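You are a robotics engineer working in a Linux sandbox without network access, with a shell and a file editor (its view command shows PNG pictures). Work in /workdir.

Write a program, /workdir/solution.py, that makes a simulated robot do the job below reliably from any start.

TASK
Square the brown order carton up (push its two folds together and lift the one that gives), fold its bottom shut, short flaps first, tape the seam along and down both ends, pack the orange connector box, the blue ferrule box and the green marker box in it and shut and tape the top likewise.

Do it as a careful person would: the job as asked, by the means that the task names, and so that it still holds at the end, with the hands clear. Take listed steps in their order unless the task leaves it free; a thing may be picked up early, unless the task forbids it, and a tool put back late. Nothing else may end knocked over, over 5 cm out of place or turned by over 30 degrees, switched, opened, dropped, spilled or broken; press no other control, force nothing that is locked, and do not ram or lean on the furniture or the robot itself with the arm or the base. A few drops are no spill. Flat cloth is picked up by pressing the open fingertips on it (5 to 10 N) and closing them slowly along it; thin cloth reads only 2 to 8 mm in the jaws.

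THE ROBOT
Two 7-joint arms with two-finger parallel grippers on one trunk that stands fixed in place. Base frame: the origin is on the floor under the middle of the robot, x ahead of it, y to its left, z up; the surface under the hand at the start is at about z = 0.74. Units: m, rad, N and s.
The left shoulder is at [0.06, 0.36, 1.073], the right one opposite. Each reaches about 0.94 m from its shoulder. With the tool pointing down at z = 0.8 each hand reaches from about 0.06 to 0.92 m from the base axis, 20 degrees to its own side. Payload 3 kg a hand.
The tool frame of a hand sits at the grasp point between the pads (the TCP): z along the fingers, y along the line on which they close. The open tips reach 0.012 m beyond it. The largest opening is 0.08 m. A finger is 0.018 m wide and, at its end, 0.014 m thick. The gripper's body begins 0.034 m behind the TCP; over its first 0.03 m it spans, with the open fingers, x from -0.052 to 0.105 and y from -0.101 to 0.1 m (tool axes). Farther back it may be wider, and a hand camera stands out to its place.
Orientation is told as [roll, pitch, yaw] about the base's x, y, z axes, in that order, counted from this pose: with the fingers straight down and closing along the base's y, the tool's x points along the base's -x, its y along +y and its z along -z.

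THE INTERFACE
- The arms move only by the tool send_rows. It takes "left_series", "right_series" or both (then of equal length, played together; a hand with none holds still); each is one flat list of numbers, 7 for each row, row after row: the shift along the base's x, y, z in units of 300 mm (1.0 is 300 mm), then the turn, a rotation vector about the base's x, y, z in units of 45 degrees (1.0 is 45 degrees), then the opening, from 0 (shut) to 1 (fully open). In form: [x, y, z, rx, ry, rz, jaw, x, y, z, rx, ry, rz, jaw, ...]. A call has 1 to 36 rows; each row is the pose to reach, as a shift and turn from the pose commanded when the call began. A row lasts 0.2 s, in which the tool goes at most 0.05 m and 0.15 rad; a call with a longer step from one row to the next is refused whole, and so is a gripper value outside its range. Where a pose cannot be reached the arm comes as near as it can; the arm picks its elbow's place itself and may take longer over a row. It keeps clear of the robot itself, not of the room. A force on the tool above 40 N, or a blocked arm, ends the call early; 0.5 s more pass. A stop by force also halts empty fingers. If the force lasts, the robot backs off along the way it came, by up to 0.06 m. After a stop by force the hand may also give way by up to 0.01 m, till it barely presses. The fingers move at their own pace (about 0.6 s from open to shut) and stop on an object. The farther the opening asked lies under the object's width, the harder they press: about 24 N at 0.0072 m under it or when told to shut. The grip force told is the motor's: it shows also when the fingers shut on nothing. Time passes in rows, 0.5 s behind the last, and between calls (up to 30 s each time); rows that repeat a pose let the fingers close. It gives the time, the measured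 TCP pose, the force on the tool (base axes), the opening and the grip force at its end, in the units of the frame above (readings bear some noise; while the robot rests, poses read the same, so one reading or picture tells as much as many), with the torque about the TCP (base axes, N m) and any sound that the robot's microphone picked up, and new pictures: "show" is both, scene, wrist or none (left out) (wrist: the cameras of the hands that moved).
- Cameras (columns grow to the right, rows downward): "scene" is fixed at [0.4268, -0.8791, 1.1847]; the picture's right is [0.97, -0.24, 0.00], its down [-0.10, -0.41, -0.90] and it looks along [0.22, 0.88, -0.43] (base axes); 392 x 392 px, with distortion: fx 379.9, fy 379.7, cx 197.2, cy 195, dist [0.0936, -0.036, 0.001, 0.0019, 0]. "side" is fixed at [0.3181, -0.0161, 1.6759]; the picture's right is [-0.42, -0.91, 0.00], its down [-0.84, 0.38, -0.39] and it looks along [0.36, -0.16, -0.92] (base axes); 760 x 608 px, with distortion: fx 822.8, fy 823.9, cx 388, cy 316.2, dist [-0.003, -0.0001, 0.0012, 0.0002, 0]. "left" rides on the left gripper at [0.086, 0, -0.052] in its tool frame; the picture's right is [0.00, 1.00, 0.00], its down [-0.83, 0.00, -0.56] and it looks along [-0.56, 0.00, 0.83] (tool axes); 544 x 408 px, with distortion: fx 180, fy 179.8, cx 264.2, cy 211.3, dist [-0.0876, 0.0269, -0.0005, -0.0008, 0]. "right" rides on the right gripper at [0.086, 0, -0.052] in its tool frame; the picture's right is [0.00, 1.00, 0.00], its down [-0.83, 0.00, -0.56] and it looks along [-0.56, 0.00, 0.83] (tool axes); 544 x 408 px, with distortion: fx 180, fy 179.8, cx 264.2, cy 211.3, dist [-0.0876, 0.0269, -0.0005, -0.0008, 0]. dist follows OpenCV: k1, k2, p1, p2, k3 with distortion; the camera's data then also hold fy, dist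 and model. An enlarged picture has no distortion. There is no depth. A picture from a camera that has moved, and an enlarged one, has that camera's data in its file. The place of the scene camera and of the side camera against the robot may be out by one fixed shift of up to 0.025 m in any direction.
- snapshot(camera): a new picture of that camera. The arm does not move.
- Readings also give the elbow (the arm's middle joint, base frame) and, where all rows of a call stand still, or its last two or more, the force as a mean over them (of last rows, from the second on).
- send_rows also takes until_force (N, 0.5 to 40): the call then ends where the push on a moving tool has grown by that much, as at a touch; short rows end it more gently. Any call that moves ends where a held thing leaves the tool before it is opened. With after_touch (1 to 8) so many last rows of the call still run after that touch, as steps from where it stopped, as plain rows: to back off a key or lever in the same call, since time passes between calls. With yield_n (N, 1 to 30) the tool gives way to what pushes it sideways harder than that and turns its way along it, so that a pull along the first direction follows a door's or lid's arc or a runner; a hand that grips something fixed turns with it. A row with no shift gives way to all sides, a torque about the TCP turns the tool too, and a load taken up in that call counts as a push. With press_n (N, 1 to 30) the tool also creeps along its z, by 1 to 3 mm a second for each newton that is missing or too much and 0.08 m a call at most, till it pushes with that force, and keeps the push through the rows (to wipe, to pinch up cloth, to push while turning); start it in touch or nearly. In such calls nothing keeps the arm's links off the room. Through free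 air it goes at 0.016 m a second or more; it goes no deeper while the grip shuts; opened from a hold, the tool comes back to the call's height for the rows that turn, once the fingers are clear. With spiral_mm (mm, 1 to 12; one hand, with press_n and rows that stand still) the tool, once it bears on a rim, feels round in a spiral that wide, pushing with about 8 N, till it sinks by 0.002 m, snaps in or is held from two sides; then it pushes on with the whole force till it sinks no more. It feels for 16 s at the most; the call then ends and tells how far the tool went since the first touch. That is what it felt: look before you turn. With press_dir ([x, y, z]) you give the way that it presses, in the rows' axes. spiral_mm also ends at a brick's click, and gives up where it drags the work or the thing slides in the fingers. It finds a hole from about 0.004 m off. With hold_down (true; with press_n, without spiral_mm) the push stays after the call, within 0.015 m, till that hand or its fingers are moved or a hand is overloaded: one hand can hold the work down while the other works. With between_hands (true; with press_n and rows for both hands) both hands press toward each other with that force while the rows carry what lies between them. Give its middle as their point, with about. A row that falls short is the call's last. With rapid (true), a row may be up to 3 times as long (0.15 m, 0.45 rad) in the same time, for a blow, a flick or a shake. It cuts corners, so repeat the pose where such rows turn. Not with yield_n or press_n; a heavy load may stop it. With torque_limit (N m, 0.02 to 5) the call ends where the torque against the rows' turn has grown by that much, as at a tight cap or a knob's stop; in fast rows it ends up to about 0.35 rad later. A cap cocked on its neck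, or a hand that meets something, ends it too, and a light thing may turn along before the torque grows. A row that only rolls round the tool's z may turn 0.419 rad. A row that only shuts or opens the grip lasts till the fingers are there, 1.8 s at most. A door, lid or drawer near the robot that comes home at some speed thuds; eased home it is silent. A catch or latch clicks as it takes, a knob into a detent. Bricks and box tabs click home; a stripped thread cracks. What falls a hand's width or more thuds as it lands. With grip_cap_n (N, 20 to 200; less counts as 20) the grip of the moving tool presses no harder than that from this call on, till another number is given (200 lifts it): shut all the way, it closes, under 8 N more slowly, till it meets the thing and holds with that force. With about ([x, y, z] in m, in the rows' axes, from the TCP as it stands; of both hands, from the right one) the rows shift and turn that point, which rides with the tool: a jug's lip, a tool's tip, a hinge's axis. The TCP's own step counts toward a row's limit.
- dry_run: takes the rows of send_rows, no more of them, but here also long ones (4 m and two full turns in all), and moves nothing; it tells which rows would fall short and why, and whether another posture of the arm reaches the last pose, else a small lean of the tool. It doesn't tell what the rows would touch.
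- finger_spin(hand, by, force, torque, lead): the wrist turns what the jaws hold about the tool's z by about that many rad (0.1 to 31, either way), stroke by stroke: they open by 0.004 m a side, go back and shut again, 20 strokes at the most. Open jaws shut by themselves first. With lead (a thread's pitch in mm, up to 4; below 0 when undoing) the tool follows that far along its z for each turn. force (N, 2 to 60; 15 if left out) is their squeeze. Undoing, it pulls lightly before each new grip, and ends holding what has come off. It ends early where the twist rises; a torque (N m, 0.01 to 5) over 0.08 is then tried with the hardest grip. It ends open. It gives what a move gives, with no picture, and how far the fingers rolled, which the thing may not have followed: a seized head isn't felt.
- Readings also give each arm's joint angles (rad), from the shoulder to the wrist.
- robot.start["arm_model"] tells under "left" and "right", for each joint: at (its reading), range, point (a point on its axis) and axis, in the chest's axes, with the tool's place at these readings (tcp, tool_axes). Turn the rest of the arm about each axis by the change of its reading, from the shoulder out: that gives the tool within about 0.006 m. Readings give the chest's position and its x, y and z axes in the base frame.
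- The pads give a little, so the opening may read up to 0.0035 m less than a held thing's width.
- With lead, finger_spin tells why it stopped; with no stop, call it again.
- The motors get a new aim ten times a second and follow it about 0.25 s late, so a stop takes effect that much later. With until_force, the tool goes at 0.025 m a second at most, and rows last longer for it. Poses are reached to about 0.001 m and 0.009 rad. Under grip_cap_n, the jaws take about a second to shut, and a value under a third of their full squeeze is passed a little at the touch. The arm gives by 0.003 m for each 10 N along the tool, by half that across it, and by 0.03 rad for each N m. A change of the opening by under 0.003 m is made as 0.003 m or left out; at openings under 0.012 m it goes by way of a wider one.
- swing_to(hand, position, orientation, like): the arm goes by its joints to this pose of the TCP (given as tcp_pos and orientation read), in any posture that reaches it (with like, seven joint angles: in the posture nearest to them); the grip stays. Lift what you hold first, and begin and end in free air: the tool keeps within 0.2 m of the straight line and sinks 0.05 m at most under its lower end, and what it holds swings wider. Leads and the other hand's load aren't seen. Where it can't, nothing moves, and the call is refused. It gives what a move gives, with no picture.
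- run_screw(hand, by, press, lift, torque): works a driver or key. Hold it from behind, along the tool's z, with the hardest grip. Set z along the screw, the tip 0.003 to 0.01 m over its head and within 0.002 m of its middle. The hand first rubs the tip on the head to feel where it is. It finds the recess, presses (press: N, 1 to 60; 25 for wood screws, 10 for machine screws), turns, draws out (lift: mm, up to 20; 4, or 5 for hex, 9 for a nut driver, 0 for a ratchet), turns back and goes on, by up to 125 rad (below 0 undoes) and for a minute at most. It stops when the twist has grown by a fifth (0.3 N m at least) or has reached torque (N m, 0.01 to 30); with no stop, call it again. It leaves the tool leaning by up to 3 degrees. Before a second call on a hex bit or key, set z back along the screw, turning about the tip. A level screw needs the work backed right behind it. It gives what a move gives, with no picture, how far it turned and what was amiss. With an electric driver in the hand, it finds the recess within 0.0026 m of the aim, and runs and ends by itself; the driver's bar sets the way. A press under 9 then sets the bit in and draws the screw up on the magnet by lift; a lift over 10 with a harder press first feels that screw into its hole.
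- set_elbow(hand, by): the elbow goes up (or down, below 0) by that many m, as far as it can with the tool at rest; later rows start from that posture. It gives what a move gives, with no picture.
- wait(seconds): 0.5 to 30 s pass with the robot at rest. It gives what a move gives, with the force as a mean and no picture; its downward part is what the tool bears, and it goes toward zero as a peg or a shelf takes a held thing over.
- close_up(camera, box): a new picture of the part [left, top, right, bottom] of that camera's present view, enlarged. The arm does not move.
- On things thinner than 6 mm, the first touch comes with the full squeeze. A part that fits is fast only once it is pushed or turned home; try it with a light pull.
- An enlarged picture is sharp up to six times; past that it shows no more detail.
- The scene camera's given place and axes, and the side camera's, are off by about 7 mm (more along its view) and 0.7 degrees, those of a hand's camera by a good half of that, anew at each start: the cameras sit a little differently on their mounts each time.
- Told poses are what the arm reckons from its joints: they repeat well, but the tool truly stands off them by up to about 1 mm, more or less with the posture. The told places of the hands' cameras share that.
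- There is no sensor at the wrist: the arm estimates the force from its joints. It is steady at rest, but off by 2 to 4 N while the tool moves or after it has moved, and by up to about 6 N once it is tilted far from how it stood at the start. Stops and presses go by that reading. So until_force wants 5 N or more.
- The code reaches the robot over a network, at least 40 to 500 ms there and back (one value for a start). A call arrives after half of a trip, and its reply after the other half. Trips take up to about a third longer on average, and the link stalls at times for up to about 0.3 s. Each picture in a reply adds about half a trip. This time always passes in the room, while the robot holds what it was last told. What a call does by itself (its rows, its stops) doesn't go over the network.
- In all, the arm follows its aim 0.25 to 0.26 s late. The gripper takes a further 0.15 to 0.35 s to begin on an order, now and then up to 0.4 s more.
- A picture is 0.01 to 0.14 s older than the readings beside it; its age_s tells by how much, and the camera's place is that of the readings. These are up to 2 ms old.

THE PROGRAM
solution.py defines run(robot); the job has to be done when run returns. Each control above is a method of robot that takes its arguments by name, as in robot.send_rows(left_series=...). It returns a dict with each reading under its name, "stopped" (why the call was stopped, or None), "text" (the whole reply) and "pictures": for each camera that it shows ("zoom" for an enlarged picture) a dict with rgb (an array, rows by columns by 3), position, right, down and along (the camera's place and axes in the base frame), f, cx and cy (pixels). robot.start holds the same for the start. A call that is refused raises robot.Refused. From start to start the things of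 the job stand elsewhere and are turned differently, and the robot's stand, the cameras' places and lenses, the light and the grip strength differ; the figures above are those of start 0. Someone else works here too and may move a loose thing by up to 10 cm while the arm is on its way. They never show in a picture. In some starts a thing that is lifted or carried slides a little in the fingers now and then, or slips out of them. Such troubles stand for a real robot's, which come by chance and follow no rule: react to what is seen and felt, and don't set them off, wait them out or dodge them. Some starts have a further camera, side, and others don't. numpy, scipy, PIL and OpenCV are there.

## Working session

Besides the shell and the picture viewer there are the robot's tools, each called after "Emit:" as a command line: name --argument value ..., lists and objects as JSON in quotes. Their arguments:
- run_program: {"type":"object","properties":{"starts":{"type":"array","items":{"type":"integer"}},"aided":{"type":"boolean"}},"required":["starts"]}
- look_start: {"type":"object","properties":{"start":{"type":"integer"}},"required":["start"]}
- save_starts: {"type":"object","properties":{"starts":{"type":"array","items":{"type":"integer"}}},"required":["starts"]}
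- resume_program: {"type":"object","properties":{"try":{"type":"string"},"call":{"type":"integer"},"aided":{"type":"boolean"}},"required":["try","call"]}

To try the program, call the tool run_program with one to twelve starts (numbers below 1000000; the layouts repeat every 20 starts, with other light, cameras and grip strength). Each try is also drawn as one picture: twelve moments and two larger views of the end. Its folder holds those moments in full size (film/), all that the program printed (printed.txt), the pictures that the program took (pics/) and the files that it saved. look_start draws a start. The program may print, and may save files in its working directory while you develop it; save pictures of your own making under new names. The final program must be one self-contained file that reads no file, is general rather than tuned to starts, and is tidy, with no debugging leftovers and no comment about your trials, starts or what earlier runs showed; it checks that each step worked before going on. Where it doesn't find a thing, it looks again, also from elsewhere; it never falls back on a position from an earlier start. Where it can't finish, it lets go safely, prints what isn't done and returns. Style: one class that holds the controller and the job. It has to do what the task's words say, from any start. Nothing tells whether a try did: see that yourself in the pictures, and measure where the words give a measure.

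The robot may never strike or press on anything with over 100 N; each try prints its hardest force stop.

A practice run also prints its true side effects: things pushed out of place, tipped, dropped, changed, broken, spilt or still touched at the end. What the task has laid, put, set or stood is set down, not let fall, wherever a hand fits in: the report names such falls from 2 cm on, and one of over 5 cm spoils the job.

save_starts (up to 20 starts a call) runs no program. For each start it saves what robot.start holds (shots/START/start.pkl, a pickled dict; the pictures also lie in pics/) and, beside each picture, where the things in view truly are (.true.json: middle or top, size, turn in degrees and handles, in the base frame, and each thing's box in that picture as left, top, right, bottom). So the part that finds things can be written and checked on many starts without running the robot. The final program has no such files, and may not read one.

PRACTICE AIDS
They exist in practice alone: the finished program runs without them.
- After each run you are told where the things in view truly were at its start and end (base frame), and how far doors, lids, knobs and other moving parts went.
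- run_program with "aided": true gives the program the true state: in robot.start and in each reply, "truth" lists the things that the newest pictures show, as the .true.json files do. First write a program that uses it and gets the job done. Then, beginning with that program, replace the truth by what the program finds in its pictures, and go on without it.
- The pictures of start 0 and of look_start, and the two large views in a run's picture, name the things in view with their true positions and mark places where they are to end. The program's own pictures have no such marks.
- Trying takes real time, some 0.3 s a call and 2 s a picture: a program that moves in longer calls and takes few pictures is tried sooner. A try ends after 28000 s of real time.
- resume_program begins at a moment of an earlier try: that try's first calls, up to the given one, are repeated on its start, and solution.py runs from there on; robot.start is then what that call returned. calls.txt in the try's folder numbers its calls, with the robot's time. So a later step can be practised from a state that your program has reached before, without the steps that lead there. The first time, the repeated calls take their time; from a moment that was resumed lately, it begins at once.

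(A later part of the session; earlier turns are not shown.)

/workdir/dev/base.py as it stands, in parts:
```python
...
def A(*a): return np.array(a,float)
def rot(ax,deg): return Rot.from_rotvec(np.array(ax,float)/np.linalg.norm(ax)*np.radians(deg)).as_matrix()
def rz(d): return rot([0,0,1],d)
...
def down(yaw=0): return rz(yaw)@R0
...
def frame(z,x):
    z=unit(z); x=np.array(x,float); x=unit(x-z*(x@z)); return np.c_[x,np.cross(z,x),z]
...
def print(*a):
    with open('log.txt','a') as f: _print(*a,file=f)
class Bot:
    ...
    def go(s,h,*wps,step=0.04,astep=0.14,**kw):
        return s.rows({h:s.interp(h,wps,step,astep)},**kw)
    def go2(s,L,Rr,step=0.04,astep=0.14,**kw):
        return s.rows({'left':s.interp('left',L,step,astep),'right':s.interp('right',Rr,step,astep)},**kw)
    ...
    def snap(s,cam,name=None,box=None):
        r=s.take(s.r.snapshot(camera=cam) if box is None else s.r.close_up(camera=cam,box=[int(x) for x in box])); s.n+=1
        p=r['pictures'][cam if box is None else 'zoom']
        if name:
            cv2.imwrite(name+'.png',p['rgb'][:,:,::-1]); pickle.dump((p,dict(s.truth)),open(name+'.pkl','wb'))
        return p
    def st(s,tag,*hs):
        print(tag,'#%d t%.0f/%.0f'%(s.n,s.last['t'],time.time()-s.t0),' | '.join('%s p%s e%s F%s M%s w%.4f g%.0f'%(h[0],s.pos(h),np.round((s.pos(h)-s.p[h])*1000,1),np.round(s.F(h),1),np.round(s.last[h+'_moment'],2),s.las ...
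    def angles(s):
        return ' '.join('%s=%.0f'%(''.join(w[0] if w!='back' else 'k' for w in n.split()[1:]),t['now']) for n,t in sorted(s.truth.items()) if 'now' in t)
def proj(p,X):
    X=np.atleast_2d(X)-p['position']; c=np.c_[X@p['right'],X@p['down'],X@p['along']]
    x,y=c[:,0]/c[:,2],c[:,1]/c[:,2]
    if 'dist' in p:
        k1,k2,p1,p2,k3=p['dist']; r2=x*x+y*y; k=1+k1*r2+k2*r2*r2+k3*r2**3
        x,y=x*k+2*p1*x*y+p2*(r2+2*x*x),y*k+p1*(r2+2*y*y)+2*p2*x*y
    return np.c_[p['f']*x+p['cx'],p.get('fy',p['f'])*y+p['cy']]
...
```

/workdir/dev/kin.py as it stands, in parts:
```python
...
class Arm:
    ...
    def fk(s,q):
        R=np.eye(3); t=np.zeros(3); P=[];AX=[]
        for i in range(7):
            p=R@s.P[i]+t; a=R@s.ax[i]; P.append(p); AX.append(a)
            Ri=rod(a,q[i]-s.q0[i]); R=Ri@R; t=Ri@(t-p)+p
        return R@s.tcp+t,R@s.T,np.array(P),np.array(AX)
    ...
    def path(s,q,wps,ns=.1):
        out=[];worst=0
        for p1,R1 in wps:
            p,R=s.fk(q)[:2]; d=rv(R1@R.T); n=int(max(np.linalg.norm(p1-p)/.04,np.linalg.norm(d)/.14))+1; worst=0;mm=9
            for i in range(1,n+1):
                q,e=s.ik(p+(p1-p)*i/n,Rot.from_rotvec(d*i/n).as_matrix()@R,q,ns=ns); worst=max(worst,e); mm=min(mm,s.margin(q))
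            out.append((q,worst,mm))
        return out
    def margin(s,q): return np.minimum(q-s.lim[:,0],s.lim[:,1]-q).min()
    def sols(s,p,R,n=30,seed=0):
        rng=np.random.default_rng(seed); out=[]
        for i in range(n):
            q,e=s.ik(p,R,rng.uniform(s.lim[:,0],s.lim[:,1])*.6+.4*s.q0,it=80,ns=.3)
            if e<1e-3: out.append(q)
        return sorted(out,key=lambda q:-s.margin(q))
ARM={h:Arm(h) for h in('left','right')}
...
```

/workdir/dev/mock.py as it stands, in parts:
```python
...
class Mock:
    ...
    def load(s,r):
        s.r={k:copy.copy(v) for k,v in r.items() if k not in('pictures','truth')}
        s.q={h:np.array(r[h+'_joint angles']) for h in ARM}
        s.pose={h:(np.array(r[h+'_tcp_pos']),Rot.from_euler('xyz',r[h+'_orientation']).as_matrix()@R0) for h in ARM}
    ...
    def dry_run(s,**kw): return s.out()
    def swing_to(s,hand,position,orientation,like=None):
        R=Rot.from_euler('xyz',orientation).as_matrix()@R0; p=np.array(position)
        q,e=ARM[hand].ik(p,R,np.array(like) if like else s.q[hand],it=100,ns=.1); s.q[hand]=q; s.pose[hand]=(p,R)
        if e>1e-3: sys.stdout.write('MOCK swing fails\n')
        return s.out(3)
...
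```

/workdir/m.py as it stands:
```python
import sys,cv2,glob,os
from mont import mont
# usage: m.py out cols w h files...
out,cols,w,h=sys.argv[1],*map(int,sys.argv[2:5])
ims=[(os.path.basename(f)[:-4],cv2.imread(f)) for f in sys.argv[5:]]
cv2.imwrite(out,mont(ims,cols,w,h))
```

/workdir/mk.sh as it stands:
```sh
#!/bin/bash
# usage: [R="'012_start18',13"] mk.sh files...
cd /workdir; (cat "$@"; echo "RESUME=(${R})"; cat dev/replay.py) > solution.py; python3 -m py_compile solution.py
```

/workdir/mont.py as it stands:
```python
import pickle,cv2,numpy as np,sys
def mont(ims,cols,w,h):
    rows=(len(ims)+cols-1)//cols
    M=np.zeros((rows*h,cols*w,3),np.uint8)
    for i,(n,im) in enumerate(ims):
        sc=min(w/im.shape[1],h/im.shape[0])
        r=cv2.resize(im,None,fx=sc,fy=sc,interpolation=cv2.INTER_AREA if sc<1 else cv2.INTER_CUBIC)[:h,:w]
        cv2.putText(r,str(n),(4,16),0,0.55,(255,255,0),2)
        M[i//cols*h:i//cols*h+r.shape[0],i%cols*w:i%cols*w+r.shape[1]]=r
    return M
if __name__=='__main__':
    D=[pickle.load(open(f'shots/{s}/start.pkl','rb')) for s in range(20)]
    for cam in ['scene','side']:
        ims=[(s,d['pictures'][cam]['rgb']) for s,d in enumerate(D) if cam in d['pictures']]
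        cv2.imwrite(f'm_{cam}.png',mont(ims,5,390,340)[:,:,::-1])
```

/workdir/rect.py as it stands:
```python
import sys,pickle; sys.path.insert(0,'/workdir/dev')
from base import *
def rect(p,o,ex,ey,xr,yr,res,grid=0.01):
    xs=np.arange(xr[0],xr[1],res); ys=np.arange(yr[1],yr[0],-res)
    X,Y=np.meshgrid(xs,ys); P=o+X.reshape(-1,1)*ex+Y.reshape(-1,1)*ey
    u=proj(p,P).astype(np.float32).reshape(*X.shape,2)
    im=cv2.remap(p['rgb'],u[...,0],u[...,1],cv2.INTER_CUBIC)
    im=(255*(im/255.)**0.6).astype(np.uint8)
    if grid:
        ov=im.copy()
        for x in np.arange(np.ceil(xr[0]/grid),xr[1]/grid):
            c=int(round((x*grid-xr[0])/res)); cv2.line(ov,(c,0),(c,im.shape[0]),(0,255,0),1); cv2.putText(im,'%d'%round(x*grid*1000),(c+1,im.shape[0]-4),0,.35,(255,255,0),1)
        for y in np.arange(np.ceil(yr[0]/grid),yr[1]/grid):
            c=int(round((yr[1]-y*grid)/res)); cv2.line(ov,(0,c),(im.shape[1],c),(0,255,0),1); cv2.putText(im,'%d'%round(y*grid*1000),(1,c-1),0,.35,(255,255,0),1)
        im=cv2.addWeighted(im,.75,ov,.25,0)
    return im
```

View /workdir/v.png

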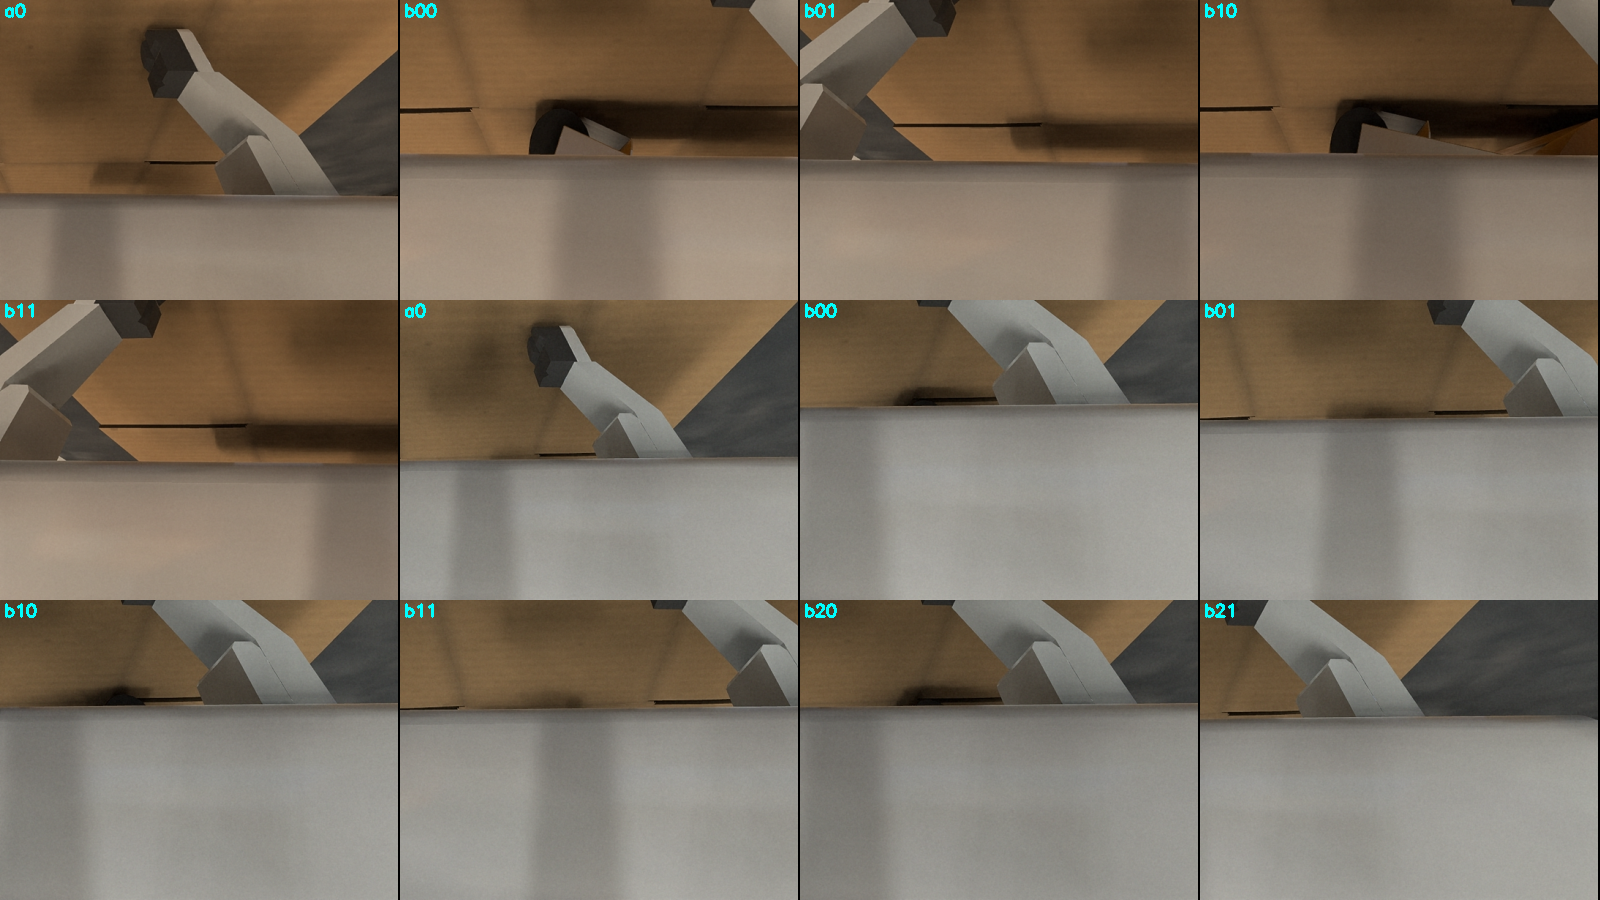

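```bash
cd /workdir; ls runs/019_start12/film runs/019_start32/film; python m.py v.png 3 520 420 runs/019_start12/film/*0[589]*.png runs/019_start32/film/*0[589]*.png
```

```text
runs/019_start12/film:
00_0s.png
01_6s.png
02_6s.png
03_13s.png
04_13s.png
05_19s.png
06_19s.png
07_25s.png
08_25s.png
09_32s.png
10_32s.png
11_34s.png

runs/019_start32/film:
00_0s.png
01_6s.png
02_13s.png
03_13s.png
04_19s.png
05_25s.png
06_30s.png
07_36s.png
08_42s.png
09_42s.png
10_48s.png
11_48s.png
```

View /workdir/runs/019_start12/film.png

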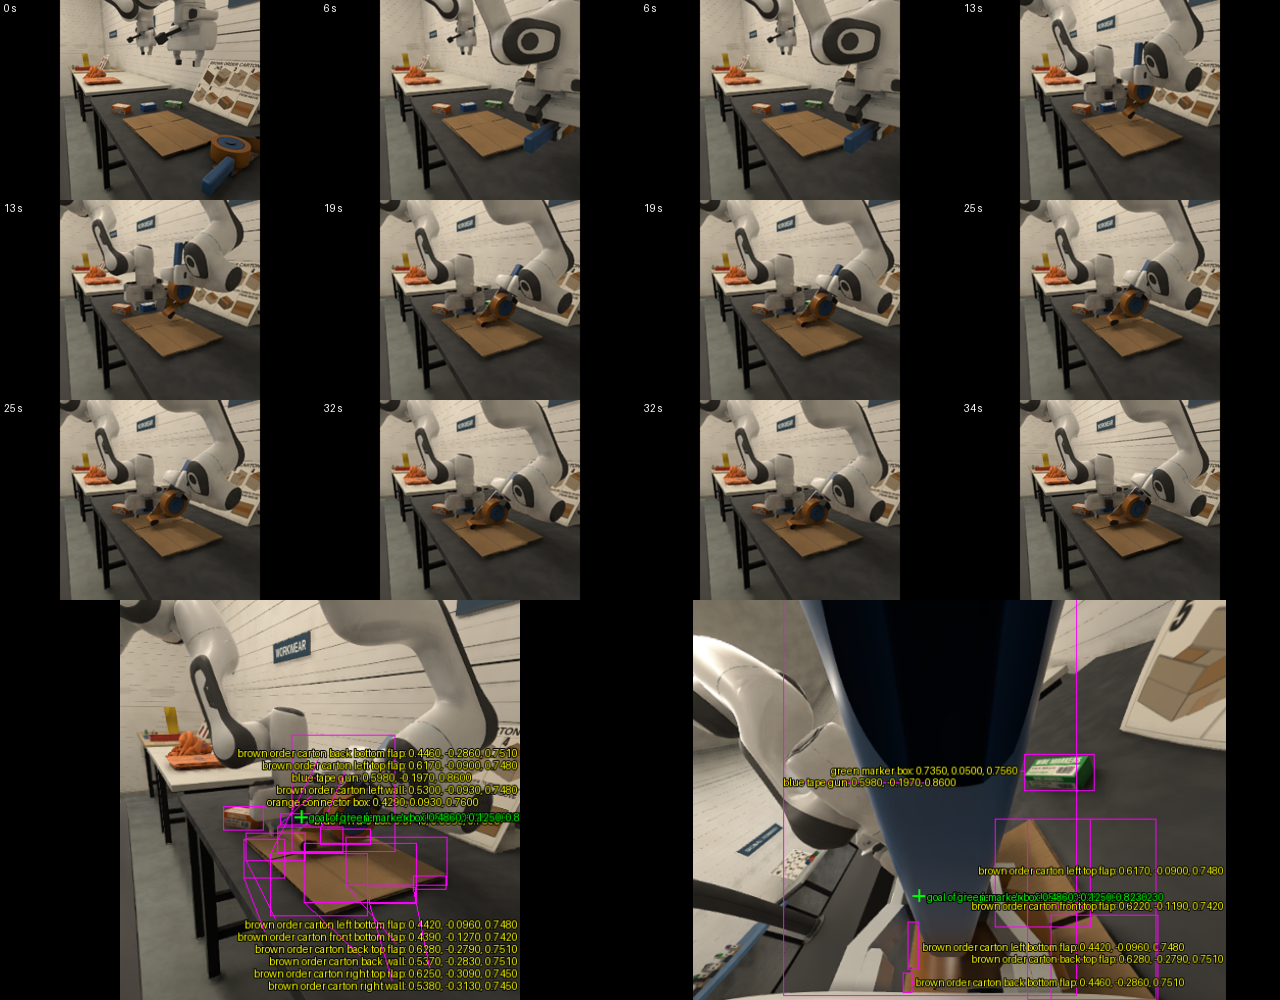

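```bash
cd /workdir; cat > dev/t2.py <<'E'
from kin import *
import itertools,multiprocessing as mp
a=ARM['right']; grip=A(-.044,-.017,0); roller=A(.14,-.05,0)
def ev(arg):
    cam,gam,myaw,x,y=arg
    TG=frame([np.sin(np.radians(gam)),0,-np.cos(np.radians(gam))],[cam,0,0])
    m=rz(myaw)@A(1,0,0); res=[]
    for H in(.18,.10):
        c=A(x,y,.74+H)
        def G(g,s,z):
            t=np.radians(g); nose=m*np.cos(t)+Z*np.sin(t); yy=m*np.sin(t)-Z*np.cos(t); Rg=np.c_[nose,yy,np.cross(nose,yy)]
            return (c+m*s+Z*z+Rg@(grip-roller),Rg@TG)
        wp=[G(-70,-.15,-.05),G(-80,-.1225,.0),G(-90,-.11,.0125),G(-100,0,.0125),G(-135,.11,.0125),G(-150,.1225,-.05),G(-120,.14,-.06)]
        best=(-1,None)
        for q in a.sols(*wp[0],n=8)[:4]:
            if a.fk(q)[2][3][2]<1.1: continue
            o=a.path(q,wp[1:]); mm=min([a.margin(q)]+[w[2] if w[1]<1e-3 else -w[1] for w in o])
            if mm>best[0]: best=(mm,q)
        res.append(best)
    return arg,res
if __name__=='__main__':
    args=list(itertools.product((1,-1),(0,20),(90,120,150,180),(.42,.5),(-.1,.05)))
    with mp.Pool(2) as p:
        for arg,res in p.imap(ev,args):
            if min(r[0] for r in res)>.05: print(arg,[round(r[0],2) for r in res],res[0][1].round(1))
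E
time python dev/t2.py; python - <<'E'
import pickle,cv2,numpy as np,sys
from rect import rect
import inspect; print(inspect.getsource(rect))
E
```

```text
(-1, 0, 90, 0.5, 0.05) [np.float64(0.27), np.float64(0.21)] [-0.7 -0.7  1.3  2.8 -2.5  0.7  0.5]
(-1, 0, 180, 0.5, 0.05) [np.float64(0.15), np.float64(0.22)] [-0.2  1.   0.8  1.4  1.2  0.9  1.3]
(-1, 20, 90, 0.5, 0.05) [np.float64(0.28), np.float64(0.15)] [ 1.1 -0.5 -0.7  2.8 -2.6  0.7 -0.3]
(-1, 20, 120, 0.5, -0.1) [np.float64(0.41), np.float64(0.06)] [ 1.6 -1.2 -1.7  2.2 -2.4  0.  -1.7]
def rect(p,o,ex,ey,xr,yr,res,grid=0.01):
    xs=np.arange(xr[0],xr[1],res); ys=np.arange(yr[1],yr[0],-res)
    X,Y=np.meshgrid(xs,ys); P=o+X.reshape(-1,1)*ex+Y.reshape(-1,1)*ey
    u=proj(p,P).astype(np.float32).reshape(*X.shape,2)
    im=cv2.remap(p['rgb'],u[...,0],u[...,1],cv2.INTER_CUBIC)
    im=(255*(im/255.)**0.6).astype(np.uint8)
    if grid:
        ov=im.copy()
        for x in np.arange(np.ceil(xr[0]/grid),xr[1]/grid):
            c=int(round((x*grid-xr[0])/res)); cv2.line(ov,(c,0),(c,im.shape[0]),(0,255,0),1); cv2.putText(im,'%d'%round(x*grid*1000),(c+1,im.shape[0]-4),0,.35,(255,255,0),1)
        for y in np.arange(np.ceil(yr[0]/grid),yr[1]/grid):
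            c=int(round((yr[1]-y*grid)/res)); cv2.line(ov,(0,c),(im.shape[1],c),(0,255,0),1); cv2.putText(im,'%d'%round(y*grid*1000),(1,c-1),0,.35,(255,255,0),1)
        im=cv2.addWeighted(im,.75,ov,.25,0)
    return im

real	0m17.662s
user	0m34.343s
sys	0m0.104s
```

```bash
cd /workdir; python - <<'E'
import pickle,cv2,numpy as np
from rect import rect
ims=[]
for n,c in((3,'scene'),(19,'scene'),(5,'scene'),(11,'scene'),(2,'scene'),(6,'scene')):
    p=pickle.load(open('shots/%d/start.pkl'%n,'rb'))['pictures'][c]
    im=rect(p,np.array([0,0,.74]),np.array([1.,0,0]),np.array([0,1.,0]),(0,1.1),(-.9,.9),.004,.1); ims.append(im[:,:,::-1])
cv2.imwrite('v.png',np.hstack(ims))
E
```

```text
(no output)
```

View /workdir/v.png

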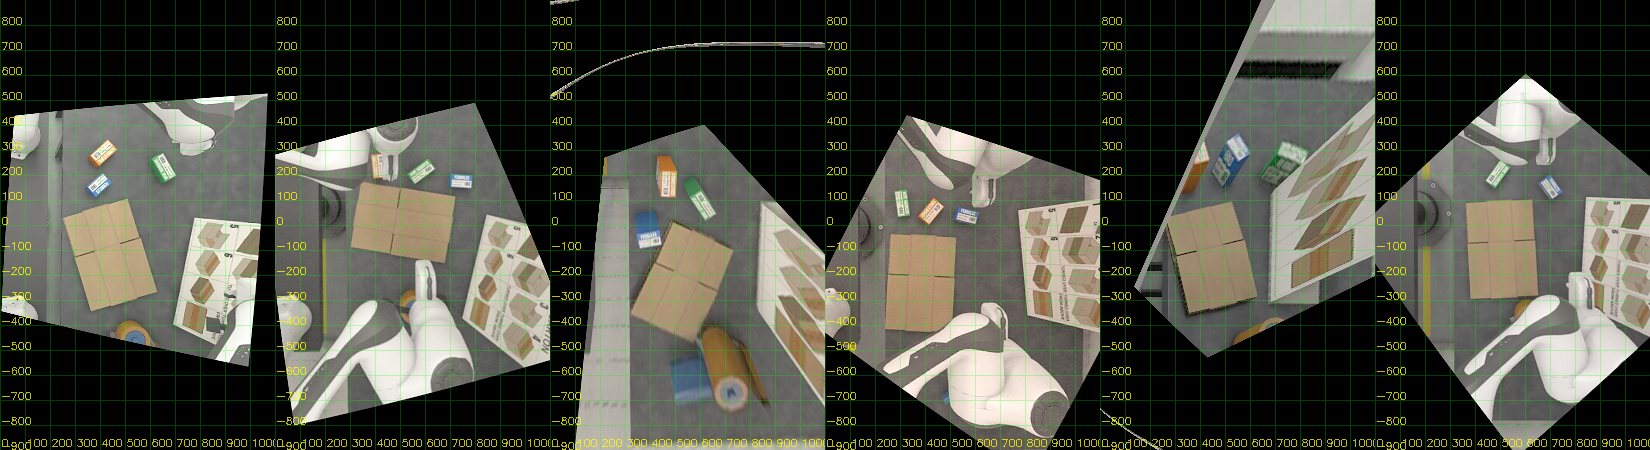

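```bash
cd /workdir; python - <<'E'
import pickle,cv2,numpy as np
from rect import rect,proj
ims=[]
for n in range(20):
    S=pickle.load(open('shots/%d/start.pkl'%n,'rb'))['pictures']
    xs=np.arange(0,1.2,.0075); ys=np.arange(.9,-.9,-.0075); X,Y=np.meshgrid(xs,ys); P=np.c_[X.ravel(),Y.ravel(),np.full(X.size,.74)]
    out=np.zeros(X.shape+(3,),np.uint8)
    for c in('scene','right','left'):
        p=S[c]; d=P-p['position']; z=d@p['along']; u=proj(p,P); h,w=p['rgb'].shape[:2]
        r=np.hypot(d@p['right'],d@p['down'])/np.maximum(z,1e-6)
        ok=(z>0)&(r<(0.8 if c=='scene' else 2))&(u[:,0]>0)&(u[:,0]<w)&(u[:,1]>0)&(u[:,1]<(h if c=='scene' else 300))
        im=cv2.remap(p['rgb'],*[u[:,i].reshape(X.shape).astype(np.float32) for i in(0,1)],cv2.INTER_LINEAR)
        ok=ok.reshape(X.shape); out[ok]=(255*(im[ok]/255.)**.6)
    out=cv2.resize(out[:,:,::-1],None,fx=1.4,fy=1.4)
    for x in(.2,.3): cv2.line(out,(int(x/.0075*1.4),0),(int(x/.0075*1.4),999),(0,255,0),1)
    for y in(.4,.5,.6,0,-.7): cv2.line(out,(0,int((.9-y)/.0075*1.4)),(999,int((.9-y)/.0075*1.4)),(0,255,255),1)
    cv2.putText(out,str(n),(2,15),0,.6,(0,0,255),2); ims.append(out)
ims.append(ims[0]*0)
cv2.imwrite('v.png',np.vstack([np.hstack(ims[i:i+7]) for i in(0,7,14)]))
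E
```

```text
(no output)
```

View /workdir/v.png

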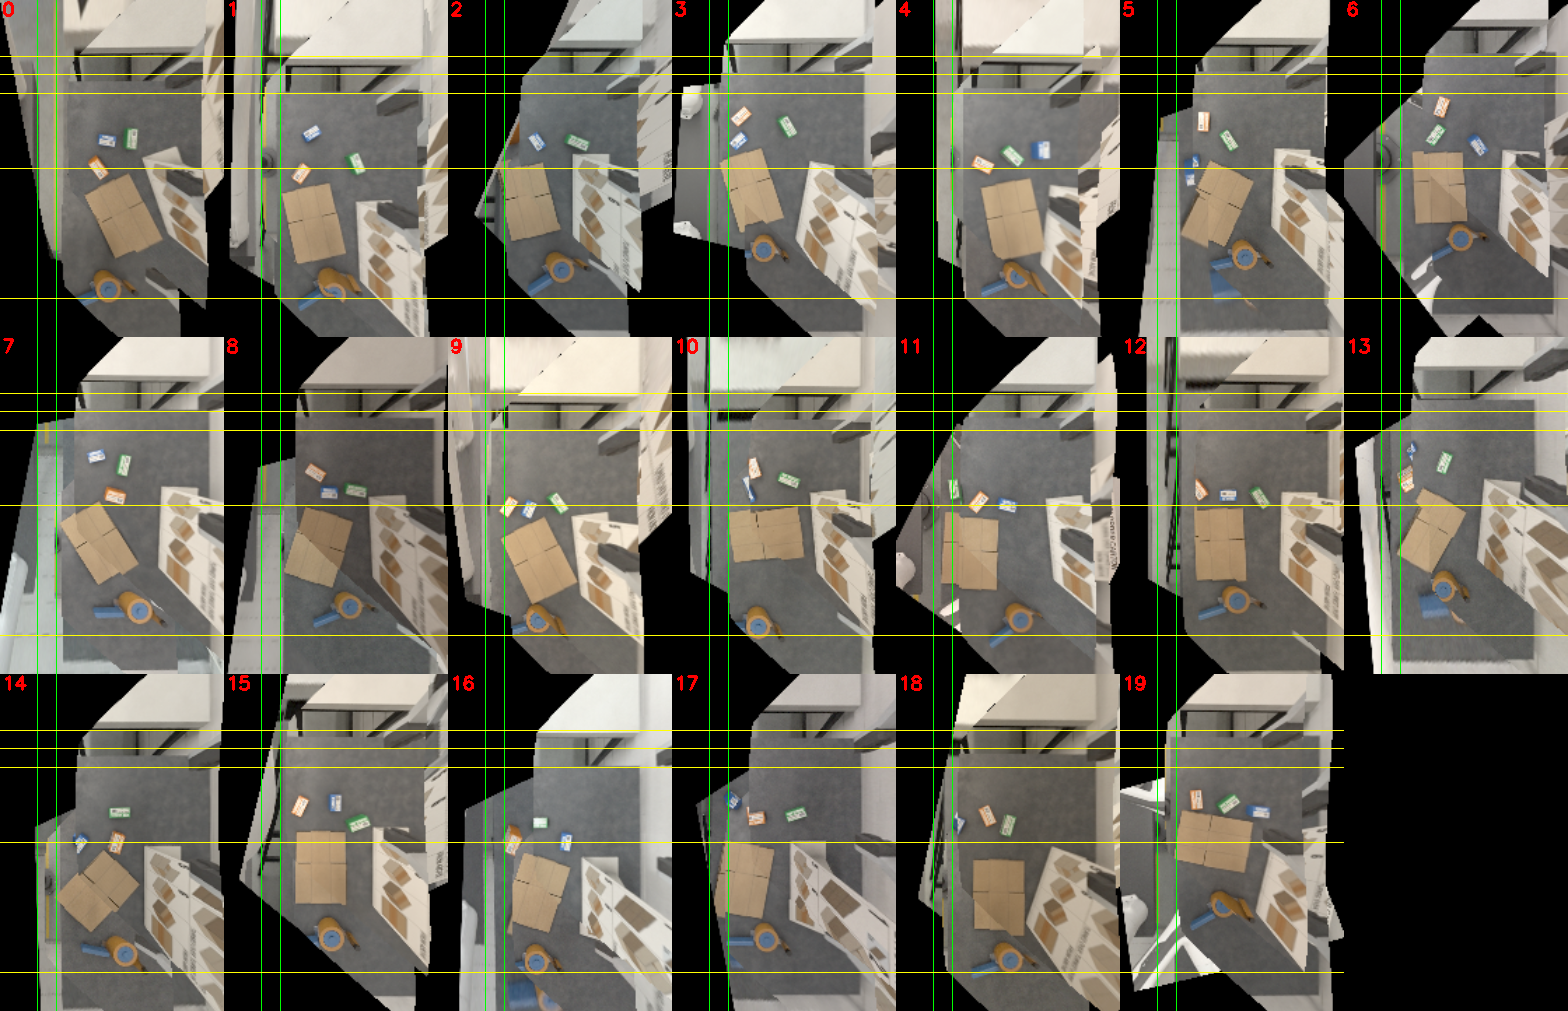

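```bash
cd /workdir; cat > dev/p1.py <<'E'
TABLE=.74
HS=('left','right')
def wrap(a,m=360): return (a+m/2)%m-m/2
def lean(n,alpha,w=-Z,cam=-1):
    "fingers along w, tipped by alpha toward n; cam=-1: camera on the side away from n"
    a=np.radians(alpha); return frame(n*np.sin(a)+w*np.cos(a),cam*(n*np.cos(a)-w*np.sin(a)))
def edge(p,R,side=-1): return (p-R@A(.009*side,0,.012),R)
class Job(Bot):
    def look(s,n=None,cam='scene'):
        s.snap(cam,n); c=s.truth['carton']; print('   ',s.angles(),c['centre'],c['yaw'],c['tilt'])
    def park(s):
        for name,x in(('green marker box',.80),('orange connector box',.715),('blue ferrule box',.63)):
            t=s.truth[name]; h=t['size'][2]; yaw=wrap(t['yaw']+45,180)-45-0
            yaw=wrap(t['yaw']-60,180)+60 if 0 else wrap(t['yaw']+60,180)-60
            p=A(*t['centre'][:2],TABLE+h-.014); q=A(x,.32,p[2]+.001)
            s.go('left',(p+Z*.07,down(yaw),1),(p,None,1),(p,None,0))
            s.go('left',(p+Z*.06,None),(q+Z*.06,down(-90)),(q+Z*.01,None),(q,None),(q,None,1),(q+Z*.07,None))
    def drag(s,x,y):
        c=s.truth['carton']; yaw=c['yaw']; C=A(*c['centre'][:2],TABLE)+rz(yaw)@A(.08,0,0); goal=A(x,y,TABLE); turn=wrap(-90-yaw)
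        def pose(k,z):
            d=rz(yaw+turn*k)@A(.15,0,0); m=C+(goal-C)*k+Z*(z+.012)
            return (m-d,lean(A(0,-1,0),0),0),(m+d,lean(A(0,1,0),0),0)
        def both(*ks,**kw): ps=[pose(*k) for k in ks]; s.go2([p[0] for p in ps],[p[1] for p in ps],**kw)
        both((0,.08)); both((0,.02)); both((0,.012),(0,.007),step=.004); s.st('press')
        both((.5,.007),(1,.007),step=.012); s.st('dragged'); both((1,.06)); s.look('a0')
    def square(s):
        c=s.truth['carton']; O=A(*c['centre'][:2],TABLE); Rc=rz(c['yaw']); u=Rc[:,0]
        def PL(a,z,t): return edge(O+u*a+Z*z,lean(u,t))
        def PR(a,z,t): return edge(O+u*a+Z*z,lean(-u,t))
        def arc(th,d,dz,t): a=np.radians(th); return PR(.11+.16*np.cos(a)-d,.003+.16*np.sin(a)-dz,t)
        s.go2([PL(-.125,.06,0)+(1,)],[PR(.285,.06,0)+(1,)])
        s.go2([PL(-.12,.015,8),PL(-.12,.0037,8)+(None,3)],[PR(.28,.015,8),PR(.28,.008,8)+(None,3)],step=.03)
        s.go2([PL(-.105,.0037,8)],[PR(.263,.008,8)],step=.003); s.st('sq')
        s.go('right',arc(8,.007,0,8),arc(15,.005,.001,8),arc(25,.002,.002,8),arc(35,0,.003,8),arc(45,-.002,.004,8),step=0.01); s.st('th45')
        s.go2([PL(-.108,.009,20)+(None,5),PL(-.110,.014,35)+(None,4),PL(-.110,.014,35)+(None,4)],[arc(60,-.003,.005,12)+(None,5),arc(75,-.004,.006,20)+(None,4),arc(88,-.005,.006,30)+(None,4)]); s.st('88'); s.look('a1')
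        s.go('left',PL(-.20,.03,35),PL(-.32,.10,35))
        s.go('right',arc(100,-.005,.005,30),arc(115,-.005,.005,25),arc(124,-.005,.005,20),step=.012); s.st('124'); s.look()
        s.go('right',arc(115,-.012,.001,25),arc(100,-.012,.001,30),arc(85,-.012,.001,30),arc(70,-.012,.001,30),arc(62,-.02,-.01,30),step=0.015); s.look('a2')
    def tip(s):
        c=s.truth['carton']; Rc=rz(c['yaw']); u,v=Rc[:,0],Rc[:,1]; th=np.radians(s.truth['carton left wall']['now'])
        M=A(*c['centre'][:2],TABLE)+u*.08*np.cos(th)+Z*.082
        def pose(M,half,roll,u=u):
            w=rot(u,roll)@-Z
            return [edge(M-n*half,lean(n,50,w)) for n in(u,-u)]
        def both(*ks,**kw): ps=[pose(*k) for k in ks]; s.go2([p[0] for p in ps],[p[1] for p in ps],**kw)
        both((M+Z*.03+u*-.01,.17,0)); both((M,.16,50)); both((M,.13,50),step=.015); both((M,.107,50),step=.005); s.st('squeeze'); s.look('a3')
        G=A(.5,.05,TABLE+.1315); u0=A(0,-1,0)
        both((M+Z*.04,.107,50),(M+Z*.085,.107,20),((M+G)/2+Z*.065,.107,-15,u0),(G+Z*.02,.107,-40,u0),step=.02,astep=.1); s.st('turned'); s.look('a4')
        both((G,.107,-40,u0),step=.005); s.st('down'); both((G,.125,-40,u0),step=.005); both((G,.17,-40,u0),(G+Z*.08,.2,0,u0)); s.look('a5')
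def run(robot):
    b=Job(robot)
    b.park(); b.drag(.47,0); b.square(); b.tip()
E
./mk.sh dev/base.py dev/p1.py; python dev/mock.py 18
```

```text
MOCK call 25 left margin -0.04 row 6 q [-0.37  1.5   1.19  2.11  0.12 -0.56 -2.53] p [ 0.55  -0.097  0.823]
MOCK call 25 right margin 0.05 row 5 q [-0.51  0.44  0.04  2.33  1.43  1.08 -3.6 ] p [ 0.544 -0.447  0.827]
MOCK call 26 left margin -0.04 row 0 q [-0.32  1.5   1.19  2.06  0.14 -0.56 -2.53] p [ 0.55  -0.112  0.823]
MOCK call 26 right margin 0.04 row 1 q [-1.5   0.88  1.07  2.42  1.04  0.47 -3.61] p [ 0.544 -0.417  0.823]
MOCK call 27 left margin -0.04 row 2 q [-0.21  1.47  1.17  1.97  0.14 -0.56 -2.46] p [ 0.549 -0.141  0.823]
MOCK call 27 right margin 0.04 row 0 q [-1.51  0.9   1.08  2.43  1.03  0.45 -3.6 ] p [ 0.545 -0.412  0.823]
MOCK call 29 left margin -0.03 row 0 q [-0.16  1.37  1.13  1.96  0.16 -0.56 -2.36] p [ 0.549 -0.15   0.843]
MOCK call 29 right margin 0.12 row 0 q [-1.58  0.95  1.19  2.48  0.97  0.35 -3.53] p [ 0.545 -0.394  0.843]
mock 18: calls 34, t 79 
```

```bash
cd /workdir; python - <<'E'
s=open('dev/p1.py').read()
s=s.replace("    def park(s):","""    def expect(s,x,y,th=None):
        if '/mock/' in os.getcwd():
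            s.truth['carton']=dict(s.truth['carton'],centre=[x,y,.742],yaw=-90)
            if th: s.truth['carton left wall']=dict(s.truth['carton left wall'],now=th)
    def park(s):""")
s=s.replace("s.look('a0')","s.look('a0'); s.expect(x,y+.08)").replace("s.look('a2')","s.look('a2'); s.expect(.47,.08,70)")
open('dev/p1.py','w').write(s)
E
./mk.sh dev/base.py dev/p1.py; python dev/mock.py 18; cat > dev/t3.py <<'E'
from kin import *
exec(open('dev/p1.py').read().split('class Job')[0])
for h,n in(('left',A(0,-1,0)),('right',A(0,1,0))):
  a=ARM[h]
  for alpha,cam in((40,-1),(50,-1),(65,-1),(75,1),(90,1)):
    for r0 in(45,65):
      wp=[edge(A(.47,.03,.82+z)-n*.11,lean(n,alpha,rot([0,-1,0],r0-r)@-Z,cam)) for r,z in((0,0),(30,.08),(60,.09),(90,.05))]
      best=(-1,0)
      for q in a.sols(*wp[0],n=10)[:5]:
        o=a.path(q,wp[1:]); mm=min([a.margin(q)]+[w[2] if w[1]<1e-3 else -w[1] for w in o])
        if mm>best[0] and a.fk(q)[2][3][2]>1.1: best=(mm,q.round(1),o[-1][0].round(1))
      print(h,alpha,cam,r0,round(best[0],2),*best[1:])
E
python dev/t3.py
```

```text
MOCK call 25 right margin 0.04 row 4 q [ 0.5   0.27 -0.12  2.58  2.24  0.85 -3.6 ] p [ 0.47  -0.122  0.831]
MOCK call 26 left margin 0.05 row 1 q [-1.25  1.32  0.91  2.78 -0.48 -0.52 -2.39] p [0.469 0.198 0.823]
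MOCK call 26 right margin 0.10 row 0 q [ 1.59  0.69 -1.03  2.66  2.64  1.31 -3.55] p [ 0.469 -0.107  0.823]
MOCK call 27 left margin 0.00 row 4 q [-1.2   1.39  0.97  2.78 -0.3  -0.58 -2.54] p [0.469 0.175 0.823]
MOCK call 27 right margin 0.13 row 0 q [ 1.64  0.71 -1.02  2.64  2.68  1.28 -3.52] p [ 0.469 -0.088  0.823]
MOCK call 29 left margin 0.00 row 0 q [-1.21  1.34  1.02  2.81 -0.26 -0.57 -2.51] p [0.469 0.175 0.843]
mock 18: calls 34, t 76 
left 40 -1 45 -0.16 [-0.6  0.5  0.9  2.6  2.6  0.6  1.9] [-0.9  1.3  1.1  2.1  2.8 -0.6  2.1]
left 40 -1 65 -0.09 [-0.9  0.8  1.   2.6  2.6  0.8  1.3] [-0.8  1.1  1.1  2.1  2.8 -0.5  2.1]
left 50 -1 45 -0.13 [-0.8  0.6  1.   2.6  2.3  0.6  2. ] [-0.9  1.4  1.1  2.1  2.8 -0.6  2.1]
left 50 -1 65 -0.08 [-0.7  0.6  0.8  2.6  2.3  0.9  1.7] [-0.9  1.3  1.2  2.1  2.8 -0.5  2.1]
left 65 -1 45 -1 0
left 65 -1 65 -0.05 [-0.8  0.7  0.8  2.5  1.9  0.9  1.9] [-1.   1.5  1.3  2.1  2.8 -0.6  2. ]
left 75 1 45 0.47 [-0.6  0.6  0.6  2.5  1.7  1.  -0.7] [-0.6  0.5  0.6  2.4  1.2  1.2  1.2]
left 75 1 65 0.43 [-0.4  0.6  0.4  2.5  1.8  1.2 -1.1] [-0.4  0.4  0.4  2.4  1.3  1.2  0.8]
left 90 1 45 0.56 [ 0.   0.6 -0.   2.4  1.6  1.6 -0.6] [ 0.   0.5 -0.   2.4  1.6  1.6  1. ]
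left 90 1 65 0.56 [ 0.3  0.7 -0.3  2.4  1.7  1.7 -1. ] [ 0.3  0.5 -0.3  2.4  1.6  1.7  0.7]
right 40 -1 45 -1 0
right 40 -1 65 -1 0
right 50 -1 45 -1 0
right 50 -1 65 -1 0
right 65 -1 45 -1 0
right 65 -1 65 -0.03 [-0.2  0.6  0.5  2.5  2.1  1.1  1.9] [-0.9  1.5  1.3  2.   2.9 -0.5  2.1]
right 75 1 45 0.51 [-0.8  0.9  1.   2.5  1.7  0.6 -0.8] [-0.8  0.7  1.   2.3  1.1  0.9  1.3]
right 75 1 65 0.49 [-0.9  1.1  1.1  2.5  1.6  0.6 -1.3] [-0.9  0.8  1.1  2.4  1.2  0.7  0.9]
right 90 1 45 0.58 [-0.8  0.9  0.9  2.4  1.3  0.9 -0.6] [-0.8  0.8  0.9  2.4  1.4  1.   1. ]
right 90 1 65 0.57 [ 0.3  0.6 -0.2  2.4  1.8  1.6 -1. ] [ 0.3  0.5 -0.1  2.4  1.8  1.6  0.7]
```

```bash
cd /workdir; python - <<'E'
s=open('dev/p1.py').read()
s=s.replace("return edge(O+u*a+Z*z,lean(-u,t))","return edge(O+u*a+Z*z,lean(-u,t,cam=1),1)")
s=s.replace("(m+d,lean(A(0,1,0),0),0)","(m+d,lean(A(0,1,0),0,cam=1),0)")
s=s.replace("[arc(60,-.003,.005,12)+(None,5),arc(75,-.004,.006,20)+(None,4),arc(88,-.005,.006,30)+(None,4)]","[arc(60,-.003,.005,0)+(None,5),arc(75,-.004,.006,-8)+(None,4),arc(88,-.005,.006,-17)+(None,4)]")
s=s.replace("PL(-.20,.03,35),PL(-.32,.10,35)","PL(-.20,.04,35),PL(-.30,.16,20)")
s=s.replace("arc(100,-.005,.005,30),arc(115,-.005,.005,25),arc(124,-.005,.005,20)","arc(100,-.005,.005,-17),arc(115,-.005,.005,-17),arc(126,-.005,.005,-17)")
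s=s.replace("arc(115,-.012,.001,25),arc(100,-.012,.001,30),arc(85,-.012,.001,30),arc(70,-.012,.001,30),arc(62,-.02,-.01,30)","arc(115,-.012,.001,-17),arc(100,-.012,.001,-17),arc(85,-.012,.001,-17),arc(70,-.012,.001,-10),arc(60,-.03,-.04,0)")
i=s.index("    def tip(s):")
s=s[:i]+'''    def tip(s):
        c=s.truth['carton']; Rc=rz(c['yaw']); u,v=Rc[:,0],Rc[:,1]; th=np.radians(s.truth['carton left wall']['now'])
        M=A(*c['centre'][:2],TABLE)+u*.08*np.cos(th)+Z*.09
        def pose(M,half,roll,u=u,al=70):
            w=rot(u,roll)@-Z
            return [edge(M-n*half,lean(n,al,w,1),1) for n in(u,-u)]
        def both(*ks,**kw): ps=[pose(*k) for k in ks]; s.go2([p[0] for p in ps],[p[1] for p in ps],**kw)
        s.go('left',(None,down(0)),pose(M+Z*.12,.2,0,u,20)[0])
        both((M+Z*.06,.19,20,u,60)); both((M,.16,40)); both((M,.135,40),step=.015); both((M,.106,40),step=.005); s.st('squeeze'); s.look('a3')
        G=A(.5,.05,TABLE+.1315); u0=A(0,-1,0)
        both((M+Z*.04,.106,40),(M+Z*.085,.106,10),((M+G)/2+Z*.065,.106,-25,u0),(G+Z*.02,.106,-50,u0),step=.02,astep=.1); s.st('turned'); s.look('a4')
        both((G,.106,-50,u0),step=.005); s.st('down'); both((G,.125,-50,u0),step=.005); both((G,.17,-50,u0),(G+Z*.08,.2,0,u0)); s.look('a5')
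def run(robot):
    b=Job(robot)
    b.park(); b.drag(.47,0); b.square(); b.tip()
'''
open('dev/p1.py','w').write(s)
E
./mk.sh dev/base.py dev/p1.py; python dev/mock.py 18; python -c "
import sys; sys.path.insert(0,'dev')
from kin import *
print(rot([0,-1,0],40)@-Z, rot([0,-1,0],-90)@A(-1,0,0))"
```

```text
MOCK call 11 right margin 0.15 row 1 q [ 0.69  0.29 -0.19  2.52  0.16  0.34  1.93] p [ 0.47  -0.15   0.812]
MOCK call 17 right margin 0.02 row 10 q [ 1.76  0.4  -1.1   2.27  0.25  0.84  2.06] p [ 0.47  -0.064  0.908]
MOCK call 20 right margin 0.02 row 0 q [ 1.81  0.55 -1.13  2.15  0.33  0.97  2.05] p [ 0.47  -0.035  0.911]
MOCK call 22 right margin 0.08 row 0 q [ 1.82  0.84 -1.12  1.91  0.6   1.12  2.  ] p [0.47  0.043 0.888]
mock 18: calls 36, t 83 
[ 0.6428  0.     -0.766 ] [-0.  0.  1.]
```

```bash
cd /workdir; python - <<'E'
s=open('dev/p1.py').read()
s=s.replace("return edge(O+u*a+Z*z,lean(-u,t,cam=1),1)","return edge(O+u*a+Z*z,lean(-u,t))")
s=s.replace("(m+d,lean(A(0,1,0),0,cam=1),0)","(m+d,lean(A(0,1,0),0),0)")
s=s.replace("""        s.go('left',(None,down(0)),pose(M+Z*.12,.2,0,u,20)[0])
        both((M+Z*.06,.19,20,u,60)); both((M,.16,40))""","""        s.go2([(M-u*.22+Z*.16,down(0))],[(M+u*.22+Z*.16,down(0))])
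        both((M+Z*.06,.19,50,u,60)); both((M,.16,40))""")
open('dev/p1.py','w').write(s)
E
./mk.sh dev/base.py dev/p1.py; python dev/mock.py 18
```

```text
mock 18: calls 35, t 80 
```

Emit:
run_program --starts '[18]' --aided true

```text
start 18: the program ran to its end; ended at 83 s after 35 calls; force stops 0; side effects: none; picture: runs/020_start18/film.png
truly, at the start (base frame, m): brown order carton middle [0.549, -0.192, 0.742], turned -91.0 degrees; orange connector box middle [0.489, 0.146, 0.76], turned 115.0 degrees; brown order carton inside top [0.504, -0.191, 0.823], turned -91.0 degrees; blue ferrule box middle [0.344, 0.098, 0.758], turned -116.0 degrees; green marker box middle [0.592, 0.098, 0.756], turned -107.0 degrees; brown order carton back bottom flap middle [0.454, -0.35, 0.751], turned to 0.0 degrees (shut 90.0, open 0.0); brown order carton right bottom flap middle [0.457, -0.38, 0.745], turned to -0.0 degrees (shut 90.0, open 0.0); brown order carton back wall middle [0.546, -0.352, 0.751], turned to 178.0 degrees (shut 90.0, open 0.0); brown order carton right wall middle [0.545, -0.382, 0.745], turned to 2.0 degrees (shut 90.0, open 0.0); brown order carton front bottom flap middle [0.458, -0.19, 0.742], turned to 0.0 degrees (shut 90.0, open 0.0); brown order carton left bottom flap middle [0.462, -0.16, 0.748], turned to 0.0 degrees (shut 90.0, open 0.0); brown order carton back top flap middle [0.637, -0.354, 0.751], turned to 0.0 degrees (shut 90.0, open 0.0); brown order carton left wall middle [0.55, -0.162, 0.748], turned to 2.0 degrees (shut 90.0, open 0.0); brown order carton right top flap middle [0.632, -0.384, 0.745], turned to -0.0 degrees (shut 90.0, open 0.0); brown order carton front top flap middle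 [0.64, -0.194, 0.742], turned to 0.0 degrees (shut 90.0, open 0.0); brown order carton left top flap middle [0.637, -0.164, 0.748], turned to 0.0 degrees (shut 90.0, open 0.0)
truly, at the end (base frame, m): brown order carton middle [0.436, 0.181, 0.742], turned -86.0 degrees; orange connector box middle [0.472, 0.341, 0.76], turned 89.0 degrees; brown order carton inside top [0.392, 0.178, 0.823], turned -86.0 degrees; blue ferrule box middle [0.63, 0.32, 0.758], turned -90.0 degrees; green marker box middle [0.8, 0.321, 0.756], turned -90.0 degrees; brown order carton left top flap middle [0.52, 0.233, 0.792], turned to 0.7 degrees (shut 90.0, open 0.0); brown order carton left wall middle [0.433, 0.228, 0.792], turned to 36.1 degrees (shut 90.0, open 0.0); brown order carton front top flap middle [0.527, 0.188, 0.742], turned to 0.7 degrees (shut 90.0, open 0.0); brown order carton left bottom flap middle [0.346, 0.222, 0.792], turned to 0.0 degrees (shut 90.0, open 0.0); brown order carton back top flap middle [0.536, 0.059, 0.84], turned to 0.2 degrees (shut 90.0, open 0.0); brown order carton right wall middle [0.448, 0.006, 0.789], turned to 36.1 degrees (shut 90.0, open 0.0); brown order carton right top flap middle [0.535, 0.013, 0.79], turned to 1.0 degrees (shut 90.0, open 0.0); brown order carton back wall middle [0.445, 0.053, 0.84], turned to 143.9 degrees (shut 90.0, open 0.0); brown order carton right bottom flap middle [0.361, 0.0, 0.789], turned to -0.0 degrees (shut 90.0, open 0.0); brown order carton front bottom flap middle [0.345, 0.175, 0.742], turned to 0.4 degrees (shut 90.0, open 0.0); brown order carton back bottom flap middle [0.354, 0.046, 0.84], turned to 0.0 degrees (shut 90.0, open 0.0)
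truly, parts that move: brown order carton back bottom flap turns from 90 (shut) to 0 (open) degrees: 0 at the start, 0 to 0 on the way, 0 at the end; brown order carton right bottom flap turns from 90 (shut) to 0 (open) degrees: -0 at the start, -0 to -0 on the way, -0 at the end; brown order carton back wall turns from 90 (shut) to 0 (open) degrees: 178 at the start, 50.1 to 178 on the way, 143.9 at the end; brown order carton right wall turns from 90 (shut) to 0 (open) degrees: 2 at the start, 2 to 129.9 on the way, 36.1 at the end; brown order carton front bottom flap turns from 90 (shut) to 0 (open) degrees: 0 at the start, 0 to 0.4 on the way, 0.4 at the end; brown order carton left bottom flap turns from 90 (shut) to 0 (open) degrees: 0 at the start, 0 to 0 on the way, 0 at the end; brown order carton back top flap turns from 90 (shut) to 0 (open) degrees: 0 at the start, 0 to 0.2 on the way, 0.2 at the end; brown order carton left wall turns from 90 (shut) to 0 (open) degrees: 2 at the start, 2 to 129.9 on the way, 36.1 at the end
```

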